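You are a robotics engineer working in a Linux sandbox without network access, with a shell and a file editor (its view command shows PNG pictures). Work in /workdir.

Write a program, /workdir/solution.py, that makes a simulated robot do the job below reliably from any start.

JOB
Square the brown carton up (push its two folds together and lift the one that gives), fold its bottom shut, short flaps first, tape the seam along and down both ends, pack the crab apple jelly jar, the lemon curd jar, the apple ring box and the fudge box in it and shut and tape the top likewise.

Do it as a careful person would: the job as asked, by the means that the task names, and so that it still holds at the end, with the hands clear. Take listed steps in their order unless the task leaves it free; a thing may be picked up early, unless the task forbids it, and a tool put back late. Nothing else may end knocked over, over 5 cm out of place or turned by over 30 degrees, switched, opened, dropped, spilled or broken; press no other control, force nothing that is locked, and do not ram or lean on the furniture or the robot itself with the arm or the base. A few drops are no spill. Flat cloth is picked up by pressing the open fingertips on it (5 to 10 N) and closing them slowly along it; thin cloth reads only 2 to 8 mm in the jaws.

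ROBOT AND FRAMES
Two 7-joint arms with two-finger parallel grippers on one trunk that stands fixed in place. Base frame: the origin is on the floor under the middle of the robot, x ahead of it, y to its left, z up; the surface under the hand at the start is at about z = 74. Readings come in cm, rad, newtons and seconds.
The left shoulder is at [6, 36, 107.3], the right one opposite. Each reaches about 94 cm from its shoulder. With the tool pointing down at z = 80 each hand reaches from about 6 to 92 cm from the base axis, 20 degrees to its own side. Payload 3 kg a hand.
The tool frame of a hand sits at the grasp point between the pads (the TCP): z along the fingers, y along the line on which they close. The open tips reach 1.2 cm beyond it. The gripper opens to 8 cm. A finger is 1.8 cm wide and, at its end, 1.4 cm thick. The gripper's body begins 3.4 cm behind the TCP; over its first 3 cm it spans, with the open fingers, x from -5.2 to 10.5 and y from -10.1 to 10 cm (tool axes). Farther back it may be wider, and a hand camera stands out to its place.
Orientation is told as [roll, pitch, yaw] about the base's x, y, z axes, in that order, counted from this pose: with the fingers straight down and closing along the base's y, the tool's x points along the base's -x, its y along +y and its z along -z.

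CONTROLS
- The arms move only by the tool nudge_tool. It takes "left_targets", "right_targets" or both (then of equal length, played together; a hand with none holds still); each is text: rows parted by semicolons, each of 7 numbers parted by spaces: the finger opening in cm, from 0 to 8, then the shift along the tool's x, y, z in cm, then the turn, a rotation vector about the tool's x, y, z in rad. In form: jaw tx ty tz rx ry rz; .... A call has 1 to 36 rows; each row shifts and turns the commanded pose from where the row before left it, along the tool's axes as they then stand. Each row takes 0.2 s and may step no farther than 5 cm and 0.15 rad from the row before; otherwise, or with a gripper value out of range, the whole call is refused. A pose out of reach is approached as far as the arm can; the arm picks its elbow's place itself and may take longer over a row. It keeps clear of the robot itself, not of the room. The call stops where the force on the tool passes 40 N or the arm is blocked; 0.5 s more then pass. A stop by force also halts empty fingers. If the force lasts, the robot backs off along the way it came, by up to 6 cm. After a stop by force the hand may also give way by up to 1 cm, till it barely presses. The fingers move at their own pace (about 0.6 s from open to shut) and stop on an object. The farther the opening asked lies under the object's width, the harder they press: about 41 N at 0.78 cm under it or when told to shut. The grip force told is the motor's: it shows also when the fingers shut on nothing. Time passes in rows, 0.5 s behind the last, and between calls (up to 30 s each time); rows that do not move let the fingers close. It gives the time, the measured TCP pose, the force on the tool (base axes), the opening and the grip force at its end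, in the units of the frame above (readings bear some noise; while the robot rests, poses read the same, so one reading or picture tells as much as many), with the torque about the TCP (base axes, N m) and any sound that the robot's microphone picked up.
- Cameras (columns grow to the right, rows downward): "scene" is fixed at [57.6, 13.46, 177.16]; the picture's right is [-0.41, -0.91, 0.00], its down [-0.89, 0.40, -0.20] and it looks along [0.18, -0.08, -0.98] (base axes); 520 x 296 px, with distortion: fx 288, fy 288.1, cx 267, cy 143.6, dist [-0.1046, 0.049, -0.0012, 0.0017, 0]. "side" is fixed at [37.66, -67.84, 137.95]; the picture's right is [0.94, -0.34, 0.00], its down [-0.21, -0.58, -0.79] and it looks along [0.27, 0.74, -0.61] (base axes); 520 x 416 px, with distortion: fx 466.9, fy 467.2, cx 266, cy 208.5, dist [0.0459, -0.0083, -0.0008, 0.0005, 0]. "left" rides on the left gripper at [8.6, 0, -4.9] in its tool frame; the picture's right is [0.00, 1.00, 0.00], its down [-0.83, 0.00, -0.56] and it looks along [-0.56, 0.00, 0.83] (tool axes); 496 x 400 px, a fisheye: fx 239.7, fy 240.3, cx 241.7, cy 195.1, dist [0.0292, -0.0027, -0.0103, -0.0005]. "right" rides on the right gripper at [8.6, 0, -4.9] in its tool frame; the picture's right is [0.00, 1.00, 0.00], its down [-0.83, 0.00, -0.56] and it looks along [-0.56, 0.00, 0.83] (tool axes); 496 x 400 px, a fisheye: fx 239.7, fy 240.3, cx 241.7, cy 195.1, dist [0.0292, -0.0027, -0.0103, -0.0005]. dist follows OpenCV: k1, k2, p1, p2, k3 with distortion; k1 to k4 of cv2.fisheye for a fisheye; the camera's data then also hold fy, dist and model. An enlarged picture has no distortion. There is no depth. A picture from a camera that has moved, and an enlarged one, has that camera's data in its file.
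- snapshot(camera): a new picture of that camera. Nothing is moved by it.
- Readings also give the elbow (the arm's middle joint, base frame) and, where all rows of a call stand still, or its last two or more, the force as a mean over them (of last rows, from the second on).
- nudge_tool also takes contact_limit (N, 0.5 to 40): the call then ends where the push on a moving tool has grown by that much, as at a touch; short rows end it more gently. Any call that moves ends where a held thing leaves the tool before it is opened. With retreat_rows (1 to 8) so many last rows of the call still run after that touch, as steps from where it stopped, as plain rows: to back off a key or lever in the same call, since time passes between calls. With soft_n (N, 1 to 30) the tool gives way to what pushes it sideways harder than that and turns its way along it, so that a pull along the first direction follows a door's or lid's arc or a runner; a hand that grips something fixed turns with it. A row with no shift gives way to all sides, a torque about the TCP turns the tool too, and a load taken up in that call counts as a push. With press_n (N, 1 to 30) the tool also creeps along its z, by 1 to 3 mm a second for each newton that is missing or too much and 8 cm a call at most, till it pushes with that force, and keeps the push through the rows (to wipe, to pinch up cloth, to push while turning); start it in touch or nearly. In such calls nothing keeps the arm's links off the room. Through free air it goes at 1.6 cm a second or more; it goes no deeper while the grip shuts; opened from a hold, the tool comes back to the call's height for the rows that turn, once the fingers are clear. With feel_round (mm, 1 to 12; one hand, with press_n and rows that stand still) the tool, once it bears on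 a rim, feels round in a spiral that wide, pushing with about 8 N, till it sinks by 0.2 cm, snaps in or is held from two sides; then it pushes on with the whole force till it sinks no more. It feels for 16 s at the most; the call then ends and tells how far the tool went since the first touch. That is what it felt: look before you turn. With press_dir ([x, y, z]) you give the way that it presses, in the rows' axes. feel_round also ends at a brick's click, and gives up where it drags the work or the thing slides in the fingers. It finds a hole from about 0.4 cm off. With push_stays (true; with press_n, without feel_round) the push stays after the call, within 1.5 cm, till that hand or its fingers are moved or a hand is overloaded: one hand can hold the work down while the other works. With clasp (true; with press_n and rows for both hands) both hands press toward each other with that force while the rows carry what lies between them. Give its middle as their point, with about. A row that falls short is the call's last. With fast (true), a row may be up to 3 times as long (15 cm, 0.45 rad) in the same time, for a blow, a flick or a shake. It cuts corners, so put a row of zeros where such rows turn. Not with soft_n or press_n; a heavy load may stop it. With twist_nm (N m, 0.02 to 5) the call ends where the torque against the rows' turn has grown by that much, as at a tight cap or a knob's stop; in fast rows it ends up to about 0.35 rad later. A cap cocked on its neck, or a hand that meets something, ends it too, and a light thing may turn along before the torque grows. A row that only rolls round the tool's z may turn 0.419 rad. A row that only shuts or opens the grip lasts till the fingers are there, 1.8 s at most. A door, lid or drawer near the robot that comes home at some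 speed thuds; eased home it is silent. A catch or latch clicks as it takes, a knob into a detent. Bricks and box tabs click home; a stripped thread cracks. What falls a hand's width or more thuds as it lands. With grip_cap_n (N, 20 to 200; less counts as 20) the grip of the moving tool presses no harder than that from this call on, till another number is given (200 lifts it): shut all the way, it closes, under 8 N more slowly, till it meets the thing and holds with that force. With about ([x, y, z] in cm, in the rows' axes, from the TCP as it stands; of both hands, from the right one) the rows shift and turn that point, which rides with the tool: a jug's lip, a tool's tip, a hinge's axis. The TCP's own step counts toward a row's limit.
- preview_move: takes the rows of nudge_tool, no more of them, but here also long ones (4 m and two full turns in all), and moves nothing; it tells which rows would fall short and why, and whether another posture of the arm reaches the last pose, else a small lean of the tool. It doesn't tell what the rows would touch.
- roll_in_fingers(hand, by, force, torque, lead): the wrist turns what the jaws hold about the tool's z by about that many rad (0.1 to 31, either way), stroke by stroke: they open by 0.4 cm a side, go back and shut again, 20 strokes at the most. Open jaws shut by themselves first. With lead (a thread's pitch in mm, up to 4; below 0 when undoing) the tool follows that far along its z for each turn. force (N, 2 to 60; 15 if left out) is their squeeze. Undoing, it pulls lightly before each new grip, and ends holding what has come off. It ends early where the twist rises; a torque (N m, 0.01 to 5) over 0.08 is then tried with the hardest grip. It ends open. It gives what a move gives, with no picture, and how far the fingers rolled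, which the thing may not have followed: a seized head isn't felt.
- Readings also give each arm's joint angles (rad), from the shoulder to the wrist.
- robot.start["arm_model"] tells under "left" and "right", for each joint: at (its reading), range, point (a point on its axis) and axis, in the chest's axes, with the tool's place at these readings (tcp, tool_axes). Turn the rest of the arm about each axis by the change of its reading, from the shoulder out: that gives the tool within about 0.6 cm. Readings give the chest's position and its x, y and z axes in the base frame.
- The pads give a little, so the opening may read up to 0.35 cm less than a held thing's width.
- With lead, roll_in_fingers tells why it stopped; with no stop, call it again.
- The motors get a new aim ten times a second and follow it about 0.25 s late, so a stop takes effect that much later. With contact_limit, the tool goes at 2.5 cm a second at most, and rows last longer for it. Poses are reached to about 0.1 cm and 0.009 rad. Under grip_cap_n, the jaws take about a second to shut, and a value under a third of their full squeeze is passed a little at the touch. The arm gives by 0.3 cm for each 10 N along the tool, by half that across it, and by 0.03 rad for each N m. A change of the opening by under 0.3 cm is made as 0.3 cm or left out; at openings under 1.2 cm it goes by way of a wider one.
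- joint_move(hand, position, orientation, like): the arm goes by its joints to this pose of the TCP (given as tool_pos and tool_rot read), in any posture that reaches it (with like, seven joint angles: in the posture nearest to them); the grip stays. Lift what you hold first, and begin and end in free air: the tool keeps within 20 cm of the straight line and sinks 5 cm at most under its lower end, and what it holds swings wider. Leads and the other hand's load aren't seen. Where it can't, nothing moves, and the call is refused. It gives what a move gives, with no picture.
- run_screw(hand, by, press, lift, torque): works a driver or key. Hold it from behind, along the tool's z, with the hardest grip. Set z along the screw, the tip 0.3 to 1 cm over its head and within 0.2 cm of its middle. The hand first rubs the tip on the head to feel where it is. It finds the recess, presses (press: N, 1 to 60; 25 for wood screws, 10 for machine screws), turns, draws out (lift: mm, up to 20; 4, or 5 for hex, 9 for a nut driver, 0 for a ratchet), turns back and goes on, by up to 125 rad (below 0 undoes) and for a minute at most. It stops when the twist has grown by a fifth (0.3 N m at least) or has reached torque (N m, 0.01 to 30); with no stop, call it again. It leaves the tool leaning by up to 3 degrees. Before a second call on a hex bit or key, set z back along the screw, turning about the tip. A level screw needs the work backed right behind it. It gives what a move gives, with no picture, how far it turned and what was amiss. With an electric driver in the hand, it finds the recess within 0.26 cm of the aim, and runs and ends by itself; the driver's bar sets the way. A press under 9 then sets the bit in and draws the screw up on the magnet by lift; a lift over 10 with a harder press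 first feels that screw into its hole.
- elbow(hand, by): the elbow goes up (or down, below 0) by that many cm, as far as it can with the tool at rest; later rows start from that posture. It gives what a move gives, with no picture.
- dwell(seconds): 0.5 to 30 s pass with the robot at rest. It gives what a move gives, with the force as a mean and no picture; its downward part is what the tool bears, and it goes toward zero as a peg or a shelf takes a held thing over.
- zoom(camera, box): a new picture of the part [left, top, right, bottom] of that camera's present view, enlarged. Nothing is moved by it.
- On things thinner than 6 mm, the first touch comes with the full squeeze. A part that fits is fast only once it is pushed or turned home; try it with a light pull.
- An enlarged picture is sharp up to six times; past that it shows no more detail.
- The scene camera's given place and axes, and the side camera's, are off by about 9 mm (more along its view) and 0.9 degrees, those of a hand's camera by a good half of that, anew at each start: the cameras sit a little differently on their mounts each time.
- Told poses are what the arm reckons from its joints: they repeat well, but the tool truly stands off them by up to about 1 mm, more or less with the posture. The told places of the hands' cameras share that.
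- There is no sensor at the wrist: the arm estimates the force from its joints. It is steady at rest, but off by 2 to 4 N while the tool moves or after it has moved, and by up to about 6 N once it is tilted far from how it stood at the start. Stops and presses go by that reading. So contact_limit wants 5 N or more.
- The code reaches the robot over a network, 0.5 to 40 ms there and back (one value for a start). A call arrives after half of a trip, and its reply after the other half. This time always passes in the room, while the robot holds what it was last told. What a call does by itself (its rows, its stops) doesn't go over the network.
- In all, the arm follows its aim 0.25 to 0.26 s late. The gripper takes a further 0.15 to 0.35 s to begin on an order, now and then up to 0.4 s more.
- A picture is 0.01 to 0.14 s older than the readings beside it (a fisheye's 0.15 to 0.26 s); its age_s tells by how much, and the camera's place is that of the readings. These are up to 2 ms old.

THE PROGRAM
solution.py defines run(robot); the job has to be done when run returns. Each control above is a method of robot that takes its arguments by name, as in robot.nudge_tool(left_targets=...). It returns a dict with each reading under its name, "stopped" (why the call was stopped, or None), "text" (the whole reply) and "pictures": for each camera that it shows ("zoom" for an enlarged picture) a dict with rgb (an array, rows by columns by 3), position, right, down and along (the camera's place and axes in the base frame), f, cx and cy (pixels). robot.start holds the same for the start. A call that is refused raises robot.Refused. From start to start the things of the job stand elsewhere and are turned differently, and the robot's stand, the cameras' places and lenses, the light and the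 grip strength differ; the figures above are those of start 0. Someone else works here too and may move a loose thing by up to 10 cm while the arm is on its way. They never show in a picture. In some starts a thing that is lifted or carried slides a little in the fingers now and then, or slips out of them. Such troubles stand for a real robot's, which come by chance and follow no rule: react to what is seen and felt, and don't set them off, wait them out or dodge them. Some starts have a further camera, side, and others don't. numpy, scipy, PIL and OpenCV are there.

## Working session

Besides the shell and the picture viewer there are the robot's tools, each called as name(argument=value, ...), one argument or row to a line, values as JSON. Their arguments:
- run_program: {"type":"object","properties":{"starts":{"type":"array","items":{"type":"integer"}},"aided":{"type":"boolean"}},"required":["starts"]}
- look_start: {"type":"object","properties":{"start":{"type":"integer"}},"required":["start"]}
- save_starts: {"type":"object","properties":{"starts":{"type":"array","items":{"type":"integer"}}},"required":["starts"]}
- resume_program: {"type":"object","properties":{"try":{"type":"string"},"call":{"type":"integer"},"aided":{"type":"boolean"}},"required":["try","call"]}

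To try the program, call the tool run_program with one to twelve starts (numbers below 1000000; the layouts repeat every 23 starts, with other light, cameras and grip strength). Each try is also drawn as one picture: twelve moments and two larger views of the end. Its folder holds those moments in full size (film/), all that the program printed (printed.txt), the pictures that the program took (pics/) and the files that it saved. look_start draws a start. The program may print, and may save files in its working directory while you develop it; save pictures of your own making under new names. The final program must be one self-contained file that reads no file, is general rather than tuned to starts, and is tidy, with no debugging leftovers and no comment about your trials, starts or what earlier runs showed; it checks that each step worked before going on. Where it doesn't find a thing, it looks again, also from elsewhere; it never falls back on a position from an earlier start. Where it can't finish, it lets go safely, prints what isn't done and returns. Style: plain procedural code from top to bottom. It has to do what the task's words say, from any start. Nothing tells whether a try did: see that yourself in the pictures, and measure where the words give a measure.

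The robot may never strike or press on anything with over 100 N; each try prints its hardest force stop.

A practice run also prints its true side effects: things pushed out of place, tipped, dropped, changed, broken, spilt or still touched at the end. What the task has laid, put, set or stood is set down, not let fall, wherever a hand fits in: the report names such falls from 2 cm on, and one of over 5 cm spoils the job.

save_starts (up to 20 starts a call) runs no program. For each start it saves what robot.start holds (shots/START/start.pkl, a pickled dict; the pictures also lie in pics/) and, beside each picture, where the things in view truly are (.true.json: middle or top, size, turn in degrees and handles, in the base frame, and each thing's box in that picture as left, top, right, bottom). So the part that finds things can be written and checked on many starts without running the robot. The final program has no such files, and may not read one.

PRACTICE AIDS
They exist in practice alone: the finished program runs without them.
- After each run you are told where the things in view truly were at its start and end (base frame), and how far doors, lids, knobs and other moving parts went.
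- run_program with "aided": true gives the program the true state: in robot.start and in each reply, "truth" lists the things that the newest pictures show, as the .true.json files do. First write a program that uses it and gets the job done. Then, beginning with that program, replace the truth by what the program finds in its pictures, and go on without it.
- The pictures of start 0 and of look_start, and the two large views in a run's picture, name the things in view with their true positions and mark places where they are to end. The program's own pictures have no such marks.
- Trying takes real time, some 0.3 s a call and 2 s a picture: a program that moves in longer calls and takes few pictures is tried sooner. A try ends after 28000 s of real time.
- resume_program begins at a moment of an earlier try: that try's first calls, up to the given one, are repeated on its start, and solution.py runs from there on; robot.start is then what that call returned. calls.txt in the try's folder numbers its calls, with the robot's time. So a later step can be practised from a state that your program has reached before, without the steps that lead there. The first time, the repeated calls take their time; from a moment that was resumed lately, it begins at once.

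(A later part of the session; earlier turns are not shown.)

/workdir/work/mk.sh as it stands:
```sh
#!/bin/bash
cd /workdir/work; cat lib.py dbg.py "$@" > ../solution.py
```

run_program(
  starts=[125,118,109],
  aided=true,
)

```text
start 125: the program ran to its end; ended at 136 s after 87 calls; force stops 0; side effects: none; picture: runs/071_start125/film.png
truly, at the start (base frame, cm): brown carton middle [67.3, 1.0, 74.2], turned -77.0 degrees; crab apple jelly jar middle [64.2, 31.7, 77.1], turned 142.0 degrees; brown carton inside top [63.2, 0.0, 81.8], turned -77.0 degrees; lemon curd jar middle [60.4, -32.0, 77.1], turned 33.0 degrees; apple ring box middle [91.9, 22.9, 77.0], turned 94.0 degrees; fudge box middle [79.2, -31.5, 76.0], turned -68.0 degrees; brown carton left bottom flap middle [58.6, 2.1, 74.8], turned to 0.0 degrees (shut 90.0, open 0.0); brown carton left wall middle [66.6, 3.9, 74.8], turned to 2.0 degrees (shut 90.0, open 0.0); brown carton back bottom flap middle [62.3, -15.6, 75.1], turned to 0.0 degrees (shut 90.0, open 0.0); brown carton front bottom flap middle [58.9, -1.0, 74.2], turned to 0.0 degrees (shut 90.0, open 0.0); brown carton back wall middle [70.7, -13.6, 75.1], turned to 178.0 degrees (shut 90.0, open 0.0); brown carton left top flap middle [74.7, 5.8, 74.8], turned to 0.0 degrees (shut 90.0, open 0.0); brown carton front top flap middle [75.7, 2.9, 74.2], turned to 0.0 degrees (shut 90.0, open 0.0); brown carton back top flap middle [79.1, -11.7, 75.1], turned to 0.0 degrees (shut 90.0, open 0.0)
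truly, at the end (base frame, cm): crab apple jelly jar middle [64.2, 31.7, 77.1], turned 142.0 degrees; brown carton inside top [63.2, 0.0, 81.8], turned -77.0 degrees; lemon curd jar middle [65.2, -50.0, 77.1], turned 19.0 degrees; apple ring box middle [96.9, 20.6, 77.0], turned 95.0 degrees; fudge box middle [79.0, -49.9, 76.0], turned 0.0 degrees; red tape gun middle [85.8, 39.9, 76.9], turned -4.0 degrees
truly, parts that move: brown carton left bottom flap turns from 90 (shut) to 0 (open) degrees: 0 at the start, 0 to 0 on the way, 0 at the end; brown carton left wall turns from 90 (shut) to 0 (open) degrees: 2 at the start, 2 to 2 on the way, 2 at the end; brown carton back bottom flap turns from 90 (shut) to 0 (open) degrees: 0 at the start, 0 to 0 on the way, 0 at the end; brown carton front bottom flap turns from 90 (shut) to 0 (open) degrees: 0 at the start, 0 to 0 on the way, 0 at the end; brown carton back wall turns from 90 (shut) to 0 (open) degrees: 178 at the start, 178 to 178 on the way, 178 at the end; brown carton left top flap turns from 90 (shut) to 0 (open) degrees: 0 at the start, 0 to 0 on the way, 0 at the end; brown carton front top flap turns from 90 (shut) to 0 (open) degrees: 0 at the start, 0 to 0 on the way, 0 at the end; brown carton back top flap turns from 90 (shut) to 0 (open) degrees: 0 at the start, 0 to 0 on the way, 0 at the end
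t76 Trouble: the apple ring box is not between the fingers
t97 Trouble: left hand out of reach, approached as far as the arm can: row 10 (row 10: the arm
t106 Trouble: left hand out of reach, approached as far as the arm can: row 6 (row 6: the arm i
t131 Stopped

start 118: the program ran to its end; ended at 144 s after 85 calls; force stops 0; side effects: none; picture: runs/071_start118/film.png
truly, at the start (base frame, cm): brown carton middle [69.4, 0.6, 74.2], turned -80.0 degrees; crab apple jelly jar middle [64.4, 20.7, 77.1], turned -54.0 degrees; brown carton inside top [65.2, -0.1, 81.8], turned -80.0 degrees; lemon curd jar middle [57.2, -19.0, 77.1], turned -113.0 degrees; apple ring box middle [90.8, 7.8, 77.0], turned -140.0 degrees; fudge box middle [77.3, -34.1, 76.0], turned 75.0 degrees; brown carton back bottom flap middle [63.3, -15.6, 75.1], turned to 0.0 degrees (shut 90.0, open 0.0); brown carton right bottom flap middle [64.2, -18.5, 74.4], turned to -0.0 degrees (shut 90.0, open 0.0); brown carton left bottom flap middle [60.7, 2.2, 74.8], turned to 0.0 degrees (shut 90.0, open 0.0); brown carton front bottom flap middle [60.8, -0.8, 74.2], turned to 0.0 degrees (shut 90.0, open 0.0); brown carton back wall middle [71.8, -14.2, 75.1], turned to 178.0 degrees (shut 90.0, open 0.0); brown carton left wall middle [68.9, 3.6, 74.8], turned to 2.0 degrees (shut 90.0, open 0.0); brown carton back top flap middle [80.4, -12.8, 75.1], turned to 0.0 degrees (shut 90.0, open 0.0); brown carton left top flap middle [77.0, 4.9, 74.8], turned to 0.0 degrees (shut 90.0, open 0.0); brown carton front top flap middle [77.9, 2.0, 74.2], turned to 0.0 degrees (shut 90.0, open 0.0); red tape gun middle [76.1, 36.6, 76.9], turned -2.0 degrees
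truly, at the end (base frame, cm): crab apple jelly jar middle [64.2, 52.0, 77.1], turned 21.0 degrees; brown carton inside top [65.2, -0.1, 81.8], turned -80.0 degrees; lemon curd jar middle [61.0, -50.0, 77.1], turned -142.0 degrees; apple ring box middle [79.3, 52.2, 77.0], turned 173.0 degrees; fudge box middle [77.1, -50.1, 76.0], turned 0.0 degrees; red tape gun middle [76.1, 36.6, 76.9], turned -2.0 degrees
truly, parts that move: brown carton back bottom flap turns from 90 (shut) to 0 (open) degrees: 0 at the start, 0 to 0 on the way, 0 at the end; brown carton right bottom flap turns from 90 (shut) to 0 (open) degrees: -0 at the start, -0 to -0 on the way, -0 at the end; brown carton left bottom flap turns from 90 (shut) to 0 (open) degrees: 0 at the start, 0 to 0 on the way, 0 at the end; brown carton front bottom flap turns from 90 (shut) to 0 (open) degrees: 0 at the start, 0 to 0 on the way, 0 at the end; brown carton back wall turns from 90 (shut) to 0 (open) degrees: 178 at the start, 178 to 178 on the way, 178 at the end; brown carton left wall turns from 90 (shut) to 0 (open) degrees: 2 at the start, 2 to 2 on the way, 2 at the end; brown carton back top flap turns from 90 (shut) to 0 (open) degrees: 0 at the start, 0 to 0 on the way, 0 at the end; brown carton left top flap turns from 90 (shut) to 0 (open) degrees: 0 at the start, 0 to 0 on the way, 0 at the end
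t53 Trouble: the crab apple jelly jar is not between the fingers

start 109: the program ran to its end; ended at 139 s after 85 calls; force stops 0; side effects: none; picture: runs/071_start109/film.png
truly, at the start (base frame, cm): brown carton middle [73.6, -3.1, 74.2], turned -78.0 degrees; crab apple jelly jar middle [84.1, 19.4, 77.1], turned 17.0 degrees; brown carton inside top [69.5, -4.0, 81.8], turned -78.0 degrees; lemon curd jar middle [74.6, -34.7, 77.1], turned -68.0 degrees; apple ring box middle [74.2, 24.0, 77.0], turned 2.0 degrees; fudge box middle [91.4, -31.1, 76.0], turned -41.0 degrees; brown carton back bottom flap middle [68.4, -19.6, 75.1], turned to 0.0 degrees (shut 90.0, open 0.0); brown carton left wall middle [73.0, -0.2, 74.8], turned to 2.0 degrees (shut 90.0, open 0.0); brown carton left bottom flap middle [64.9, -2.0, 74.8], turned to 0.0 degrees (shut 90.0, open 0.0); brown carton right bottom flap middle [69.4, -22.5, 74.4], turned to -0.0 degrees (shut 90.0, open 0.0); red tape gun middle [80.0, 37.3, 76.9], turned -3.0 degrees; brown carton left top flap middle [81.0, 1.6, 74.8], turned to 0.0 degrees (shut 90.0, open 0.0); brown carton front bottom flap middle [65.2, -5.0, 74.2], turned to 0.0 degrees (shut 90.0, open 0.0); brown carton front top flap middle [82.0, -1.3, 74.2], turned to 0.0 degrees (shut 90.0, open 0.0); brown carton back wall middle [76.8, -17.8, 75.1], turned to 178.0 degrees (shut 90.0, open 0.0); brown carton right wall middle [77.5, -20.7, 74.4], turned to 2.0 degrees (shut 90.0, open 0.0)
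truly, at the end (base frame, cm): crab apple jelly jar middle [64.2, 52.0, 77.1], turned 49.0 degrees; brown carton inside top [69.5, -4.0, 81.8], turned -78.0 degrees; lemon curd jar middle [74.9, -50.0, 77.1], turned -79.0 degrees; apple ring box middle [77.1, 52.0, 77.0], turned 0.0 degrees; fudge box middle [74.9, -61.9, 76.0], turned 0.0 degrees; red tape gun middle [80.0, 37.3, 76.9], turned -3.0 degrees
truly, parts that move: brown carton back bottom flap turns from 90 (shut) to 0 (open) degrees: 0 at the start, 0 to 0 on the way, 0 at the end; brown carton left wall turns from 90 (shut) to 0 (open) degrees: 2 at the start, 2 to 2 on the way, 2 at the end; brown carton left bottom flap turns from 90 (shut) to 0 (open) degrees: 0 at the start, 0 to 0 on the way, 0 at the end; brown carton right bottom flap turns from 90 (shut) to 0 (open) degrees: -0 at the start, -0 to -0 on the way, -0 at the end; brown carton left top flap turns from 90 (shut) to 0 (open) degrees: 0 at the start, 0 to 0 on the way, 0 at the end; brown carton front bottom flap turns from 90 (shut) to 0 (open) degrees: 0 at the start, 0 to 0 on the way, 0 at the end; brown carton front top flap turns from 90 (shut) to 0 (open) degrees: 0 at the start, 0 to 0 on the way, 0 at the end; brown carton back wall turns from 90 (shut) to 0 (open) degrees: 178 at the start, 178 to 178 on the way, 178 at the end
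t94 Trouble: the fudge box is not between the fingers
```

```bash
cd /workdir; for s in 125 118 109; do echo == $s; grep -vE "^(mount|look 3 )" runs/071_start$s/log.txt | sed 's/ l F.*g\([0-9.]*\) r F.*g\([0-9.]*\)/ g\1 \2/; s/ ring box//; s/ apple jelly jar//; s/ curd jar//; s/; the comm.*//' | grep -vE "lemon|^picked" | cut -c1-130  ; done
```

```text
== 125
park fudge box [ 79. -50.] 1.3
look 5 t44 fudge box [79.2, -31.5, -67.8] err [-0.0, 0.0, 0.2]  
shut on fudge box 4.5 lean 0 yaw -68 t50 g8.00 4.35 
put fudge box None [-0.04 -0.01  0.1 ] t58 g8.00 4.35 
park apple [67. 47.] 1.2
look 6 t66 apple [91.6, 22.9, -85.5] err [-0.3, 0.0, 0.5]  
shut on apple 4.0 lean 42 yaw -55 t74 g0.00 5.47 
Trouble: the apple is not between the fingers
look 9 t94 apple [96.9, 20.6, 94.4] err [-0.0, -0.0, -0.6]  size (7.5, 4.0, 6.0) 
Trouble: a move did not finish: left hand out of reach, approached as far as the arm can: row 10 (row 10: the arm is stretched; sh
Trouble: a move did not finish: left hand out of reach, approached as far as the arm can: row 6 (row 6: the arm is stretched; shor
look 10 t114 apple [96.6, 20.6, -85.4] err [-0.3, -0.0, -0.4]  
Trouble: a move did not finish: left hand out of reach, approached as far as the arm can: row 1 (row 1: the arm is stretched; shor
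look 11 t124 apple [96.6, 20.6, -85.2] err [-0.3, -0.0, -0.2]  
Trouble: a move did not finish: left hand out of reach, approached as far as the arm can: row 1 (row 1: the arm is stretched; shor
Stopped the apple cannot be moved out of the way
== 118
park crab [64. 52.] 1.2
look 5 t44 crab [64.3, 20.9, -0.0] err [-0.1, 0.2, 0.0]  
shut on crab 5.0 lean 0 yaw -35 t51 g0.00 6.02 
Trouble: the crab is not between the fingers
look 8 t71 crab [66.7, 29.4, -0.0] err [-0.2, 0.3, 0.0]  size (5.0, 5.0, 6.2) 
look 9 t77 crab [66.8, 29.3, -0.0] err [-0.1, 0.2, 0.0]  
shut on crab 5.0 lean 0 yaw -66 t84 g4.92 8.00 
put crab None [-0.04  0.05 -0.01] t92 g4.91 8.00 
park fudge box [ 77. -50.] 1.3
look 10 t99 fudge box [77.3, -34.1, 75.4] err [-0.0, 0.0, 0.4]  
shut on fudge box 4.5 lean 0 yaw 75 t105 g6.01 4.36 
put fudge box None [ 0.03 -0.05  0.22] t113 g6.01 4.36 
park apple [78. 52.] 1.0
look 11 t121 apple [90.6, 7.9, 39.9] err [-0.2, 0.1, -0.1]  
shut on apple 4.0 lean 42 yaw 10 t127 g4.27 5.46 
put apple None [ 0.05 -0.04  0.14] t136 g4.26 5.46 
== 109
park apple [77. 52.] 1.2
look 4 t23 apple [74.2, 24.0, 1.1] err [-0.0, 0.0, -0.9]  
shut on apple 4.0 lean 0 yaw 1 t28 g3.94 8.00 
put apple None [ 0.04 -0.05  0.09] t36 g3.94 8.00 
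park crab [64. 52.] 0.6
look 6 t64 crab [84.0, 19.5, -0.0] err [-0.1, 0.1, 0.0]  
shut on crab 5.0 lean 0 yaw -32 t70 g4.92 6.01 
put crab None [-0.01  0.    0.16] t79 g4.92 6.01 
park fudge box [ 75. -62.] 1.1
look 7 t86 fudge box [91.5, -31.2, 139.2] err [0.1, -0.1, 0.2]  
shut on fudge box 4.5 lean 24 yaw -41 t92 g6.02 0.00 
Trouble: the fudge box is not between the fingers
look 10 t112 fudge box [84.5, -35.8, -41.0] err [0.1, -0.1, 0.0]  size (7.0, 4.5, 4.0) 
look 11 t118 fudge box [84.5, -35.9, -40.9] err [0.1, -0.2, 0.1]  
shut on fudge box 4.5 lean 0 yaw -41 t123 g8.00 4.33 
put fudge box None [-0.01  0.07  0.04] t131 g8.00 4.33 
```

```bash
cd /workdir; ls src; wc -l src/*.py; cat src/mk.sh
```

```text
a_motion.py
b2_find.py
b_vision.py
c_steps.py
dbg.py
main.py
mk.sh
t1.py
t10.py
t11.py
t12.py
t2.py
t3.py
t4.py
t5.py
t6.py
t7.py
t8.py
t9.py
  300 src/a_motion.py
  255 src/b2_find.py
  226 src/b_vision.py
  666 src/c_steps.py
  120 src/dbg.py
   32 src/main.py
   13 src/t1.py
   10 src/t10.py
   28 src/t11.py
    9 src/t12.py
   14 src/t2.py
   16 src/t3.py
   16 src/t4.py
   11 src/t5.py
   12 src/t6.py
   19 src/t7.py
   19 src/t8.py
   10 src/t9.py
 1776 total
#!/bin/bash
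cd /workdir/src; cat a_motion.py b_vision.py b2_find.py c_steps.py dbg.py "$@" > ../solution.py; python3 -m py_compile ../solution.py
```

```bash
cd /workdir; cat src/a_motion.py
```

```text
import contextlib
import itertools
import math
import warnings

import cv2
import numpy as np
from scipy.ndimage import binary_fill_holes
from scipy.spatial import ConvexHull
from scipy.spatial.transform import Rotation as Rot

warnings.filterwarnings('ignore', message='Gimbal lock')

# Lengths are in cm and angles in degrees. A pose is (position, 3 x 3 matrix of the tool's axes).
HANDS = ('left', 'right')
SIDE = {'left': 1, 'right': -1}
UP = np.array([0.0, 0.0, 1.0])
DOWN = np.diag([-1.0, 1.0, -1.0])
TABLE = 74.0
TIP = 1.2                   # how far the fingertips reach beyond the TCP
FINGER = 0.88               # half of a finger's width
BODY = 3.4                  # how far behind the TCP the gripper's body begins
UNDERSIDE = np.array([[2.5, y, -BODY] for y in range(-10, 11, 5)] + [[7.3, 0, -4.7], [10.5, 0, -4.7]])     # of a hand that leans
EASY_REACH = 77.0           # up to here from its shoulder a hand takes things from straight above

# The carton. Its place is (x, y, yaw of its length); its flaps are counted from upright, inward.
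LONG, SHORT, WALL, FLAP, CARD = 21.0, 15.0, 9.6, 7.5, 0.35
STEP, SLOT = 0.4, 0.3       # the short flaps are hinged so much lower; all flaps are so much narrower at each side
FLAT = 2.0                  # how far it gapes when flat
LYING, ON_FLAPS, ON_BASE = 0.0, 17.05, 9.8      # how it stands: the height of its upper hinges, if it has any

# The tape gun, in its own frame: x from the handle to the roller, y toward the roll, z up as it lies on the table.
GUN = 'tape gun'
HANDLE = 2.2                # its handle's thickness
GUN_AXIS = 2.9              # height of its middle plane as it lies
ROLL_AT, ROLLER_AT, ROLLER = np.array([13.1, 2.6, 0.0]), np.array([23.55, -3.35, 0.0]), 1.2
GRIP_AT = np.array([5.0, 0.0, 0.35])
GUN_TILT = 30.0             # so tilted, the hand's body rests on the handle and the gun cannot droop

# The goods, each with the hand that takes it and its spot in the carton (along, across).
GOODS = {
    'crab apple jelly jar': dict(size=(5.0, 5.0, 6.2), colour='red', hand='left', spot=(-5.4, -4.0)),
    'lemon curd jar': dict(size=(5.0, 5.0, 6.2), colour='yellow', hand='right', spot=(4.6, 4.1)),
    'apple ring box': dict(size=(7.5, 4.0, 6.0), colour='green', hand='left', spot=(4.6, -2.8)),
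    'fudge box': dict(size=(7.0, 4.5, 4.0), colour='purple', hand='right', spot=(-5.0, 2.9)),
}

S = {}                      # the robot, its newest readings, what it was last told and what it has found


class Failed(Exception):
    """A step did not work."""


# ---------------------------------------------------------------- geometry

def unit(v):
    v = np.asarray(v, float)
    return v / np.linalg.norm(v)


def sin(deg):
    return np.sin(np.radians(deg))


def cos(deg):
    return np.cos(np.radians(deg))


def rot(axis, deg):
    return Rot.from_rotvec(unit(axis) * math.radians(deg)).as_matrix()


def wrap(deg, period=360):
    return (deg + period / 2) % period - period / 2


def heading(deg):
    return np.array([cos(deg), sin(deg), 0.0])


def bearing(v):
    return math.degrees(math.atan2(v[1], v[0]))


def down(yaw):
    return rot(UP, yaw) @ DOWN


def frame(z, y):
    z = unit(z)
    y = unit(np.asarray(y, float) - z * (np.asarray(y, float) @ z))
    return np.column_stack([np.cross(y, z), y, z])


def at(place, a, b, z):
    """The point a along and b across a place (x, y, yaw), z above the table."""
    return np.array([place[0], place[1], TABLE + z]) + a * heading(place[2]) + b * heading(place[2] + 90)


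def shoulder(hand):
    return np.array([6.0, 36.0 * SIDE[hand], 107.3])


# ---------------------------------------------------------------- moving the arms

def call(control, **arguments):
    try:
        S['now'] = getattr(S['robot'], control)(**arguments)
    except S['robot'].Refused as refusal:
        raise Failed('the robot refused: %s' % refusal)
    S['heard'] += ' '.join(line for line in S['now']['text'].split('\n') if 'heard' in line)
    return S['now']


def pose(hand):
    now = S['now']
    return np.array(now[hand + '_tool_pos'], float), Rot.from_euler('xyz', now[hand + '_tool_rot']).as_matrix() @ DOWN


def force(hand):
    return np.array(S['now'][hand + '_contact_force'], float)


def gap(hand):
    return S['now'][hand + '_finger_gap']


def holds(hand):
    return S['jaw'][hand] == 0 and gap(hand) > 1.5


def wait(seconds):
    call('dwell', seconds=seconds)


def setup(robot):
    S.update(robot=robot, heard='', at={}, put_back={}, fallen=set(), size={name: good['size'] for name, good in GOODS.items()})
    wait(0.5)
    S['cmd'] = {h: pose(h) for h in HANDS}
    S['jaw'] = {h: 8.0 for h in HANDS}


def rows(hand, poses):
    p0, r0 = S['cmd'][hand]
    out = []
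    for p, r in poses:
        out.append('%.2f %.4f %.4f %.4f %.5f %.5f %.5f' % (
            S['jaw'][hand], *(r0.T @ (p - p0)), *Rot.from_matrix(r0.T @ r).as_rotvec()))
        p0, r0 = p, r
    return '; '.join(out)


def follow(paths, step=4.0, turn=0.14, jaw=None, **options):
    """Play the hands' paths (equally long lists of poses) together, in rows of at most step cm and turn rad."""
    for hand in paths:
        if jaw is not None:
            S['jaw'][hand] = jaw
    dense = {h: [] for h in paths}
    last = {h: S['cmd'][h] for h in paths}
    for goals in zip(*paths.values()):
        goal = dict(zip(paths, goals))
        spin = {h: Rot.from_matrix(last[h][1].T @ goal[h][1]).as_rotvec() for h in paths}
        n = math.ceil(max(max(np.linalg.norm(goal[h][0] - last[h][0]) / step, np.linalg.norm(spin[h]) / turn, 0.5)
                          for h in paths) - 1e-6)
        for h in paths:
            dense[h] += [(last[h][0] + (goal[h][0] - last[h][0]) * k / n,
                          last[h][1] @ Rot.from_rotvec(spin[h] * k / n).as_matrix()) for k in range(1, n + 1)]
        last = goal
    for i in range(0, len(dense[hand]), 36):
        part = {h: dense[h][i:i + 36] for h in paths}
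        reply = call('nudge_tool', **{h + '_targets': rows(h, part[h]) for h in paths}, **options)
        short = [line for line in reply['text'].split('\n') if 'short' in line]
        for h in paths:
            off = np.linalg.norm(pose(h)[0] - part[h][-1][0]) > 2.0
            S['cmd'][h] = pose(h) if reply['stopped'] or short or off else part[h][-1]
        if reply['stopped'] and 'contact_limit' in options:
            break
        if reply['stopped'] or short:
            raise Failed('a move did not finish: %s' % (reply['stopped'] or short[0]))
    return reply


def go(hand, *poses, **options):
    return follow({hand: poses or [S['cmd'][hand]]}, **options)


def approach(paths, step=1.0):
    """Play paths on which the hands should meet nothing, and stop at once if they do."""
    if follow(paths, step=step, contact_limit=12)['stopped']:
        raise Failed('a hand met something on its way')


def both(poses, values, **options):
    """Move both hands through poses(side, value) for each of the values."""
    return follow({h: [poses(SIDE[h], v) for v in values] for h in HANDS}, **options)


def shifted(hand, by):
    p, r = S['cmd'][hand]
    return p + by, r


def lean_and_yaw(hand, p, r):
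    """Split an orientation into a lean and the yaw by which the wrist gets there."""
    axis = np.cross(-UP, r[:, 2])
    lean = axis / (np.linalg.norm(axis) + 1e-12) * math.acos(np.clip(-r[2, 2], -1, 1))
    yaw = bearing(-(Rot.from_rotvec(-lean).as_matrix() @ r)[:, 0])
    middle = bearing(p - shoulder(hand)) - 57 * SIDE[hand]
    return lean, middle + wrap(yaw - middle)


def arc(hand, goal, n=8):
    """A straight path to a pose on which the wrist turns the way that it has room for."""
    start = S['cmd'][hand]
    (lean0, yaw0), (lean1, yaw1) = lean_and_yaw(hand, *start), lean_and_yaw(hand, *goal)
    return [(start[0] + (goal[0] - start[0]) * t,
             Rot.from_rotvec(lean0 + (lean1 - lean0) * t).as_matrix() @ down(yaw0 + (yaw1 - yaw0) * t))
            for t in np.arange(1, n + 1) / n]


def stretch(hand, p, r):
    """By how much a pose asks for more than the arm's easy length from shoulder to wrist."""
    out = p - 20.7 * r[:, 2] - shoulder(hand)
    return max(0.0, math.hypot(out @ r[:, 2], np.linalg.norm(np.cross(out, r[:, 2])) - 8.5) - 70.5)


def within_reach(hand, p, r):
    return p - 1.1 * stretch(hand, p, r) * heading(bearing(p - 20.7 * r[:, 2] - shoulder(hand))), r


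def travel(goals, height, **options):
    """Take the hands up to a height over the table, across, and down to their goals."""
    def high(p, r):
        return np.array([p[0], p[1], max(p[2], TABLE + height)]), r

    n = math.ceil(max(abs(lean_and_yaw(h, *g)[1] - lean_and_yaw(h, *S['cmd'][h])[1]) for h, g in goals.items()) / 48 + 0.01)
    paths = {}
    for hand, goal in goals.items():
        start = S['cmd'][hand]
        S['cmd'][hand] = high(*start)
        paths[hand] = [within_reach(hand, *via) for via in [high(*start)] + arc(hand, high(*goal), n)] + [goal]
        S['cmd'][hand] = start
    return follow(paths, **options)


def bear_down(hand, poses, newtons):
    """Step through the poses until the hand bears on something with a force."""
    free = force(hand)[2]
    for goal in poses:
        go(hand, goal, step=0.8)
        if force(hand)[2] - free > newtons:
            return
    raise Failed('the %s hand meets nothing to bear on' % hand)


def rest(*hands, swing=1.1):
    """Take hands out of the way. With more swing an arm keeps its elbow out from here on, which leaves room for the other."""
    goals = {h: (np.array([56.0, 30.0 * SIDE[h], TABLE + 32]), down(-30 * SIDE[h])) for h in hands or HANDS}
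    posture = np.array([0.07 - swing, -0.11 - 0.13 * swing, swing, 2.23, 0.24 * swing, 1.05, -0.4 - 0.19 * swing])
    travel(goals, 30)
    for hand, (p, r) in goals.items():
        for part in (1.0, 0.5, 1.0, 0.3, 1.0):
            joints = np.array(S['now'][hand + '_joint angles'])
            if abs(posture - joints).max() > 0.2:
                with contextlib.suppress(Failed):
                    call('joint_move', hand=hand, position=p.tolist(), orientation=Rot.from_matrix(r @ DOWN).as_euler('xyz').tolist(),
                         like=(joints + part * (posture - joints)).tolist())
                S['cmd'][hand] = pose(hand)


def back_off():
    """Lift both hands off whatever they bear on. A hand that carries something keeps it."""
    for hand in HANDS:
        try:
            p, r = S['cmd'][hand] = pose(hand)
            if not holds(hand):
                go(hand, jaw=min(8.0, gap(hand) + 2))
                p = p - 2.5 * r[:, 2]
            go(hand, (p, r), within_reach(hand, p + UP * np.clip(TABLE + 30 - p[2], 3, 14), r), step=1.5)
        except Failed as trouble:
            print('The %s hand is not clear: %s' % (hand, trouble))


def attempt(action, *arguments):
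    """Tell whether an action ran to its end; if not, the hands back off."""
    try:
        action(*arguments)
    except Failed as trouble:
        print('Trouble: %s' % trouble)
        back_off()
        return False
    return True


def tries(failure, count=3):
    yield from range(count)
    raise Failed(failure)
```

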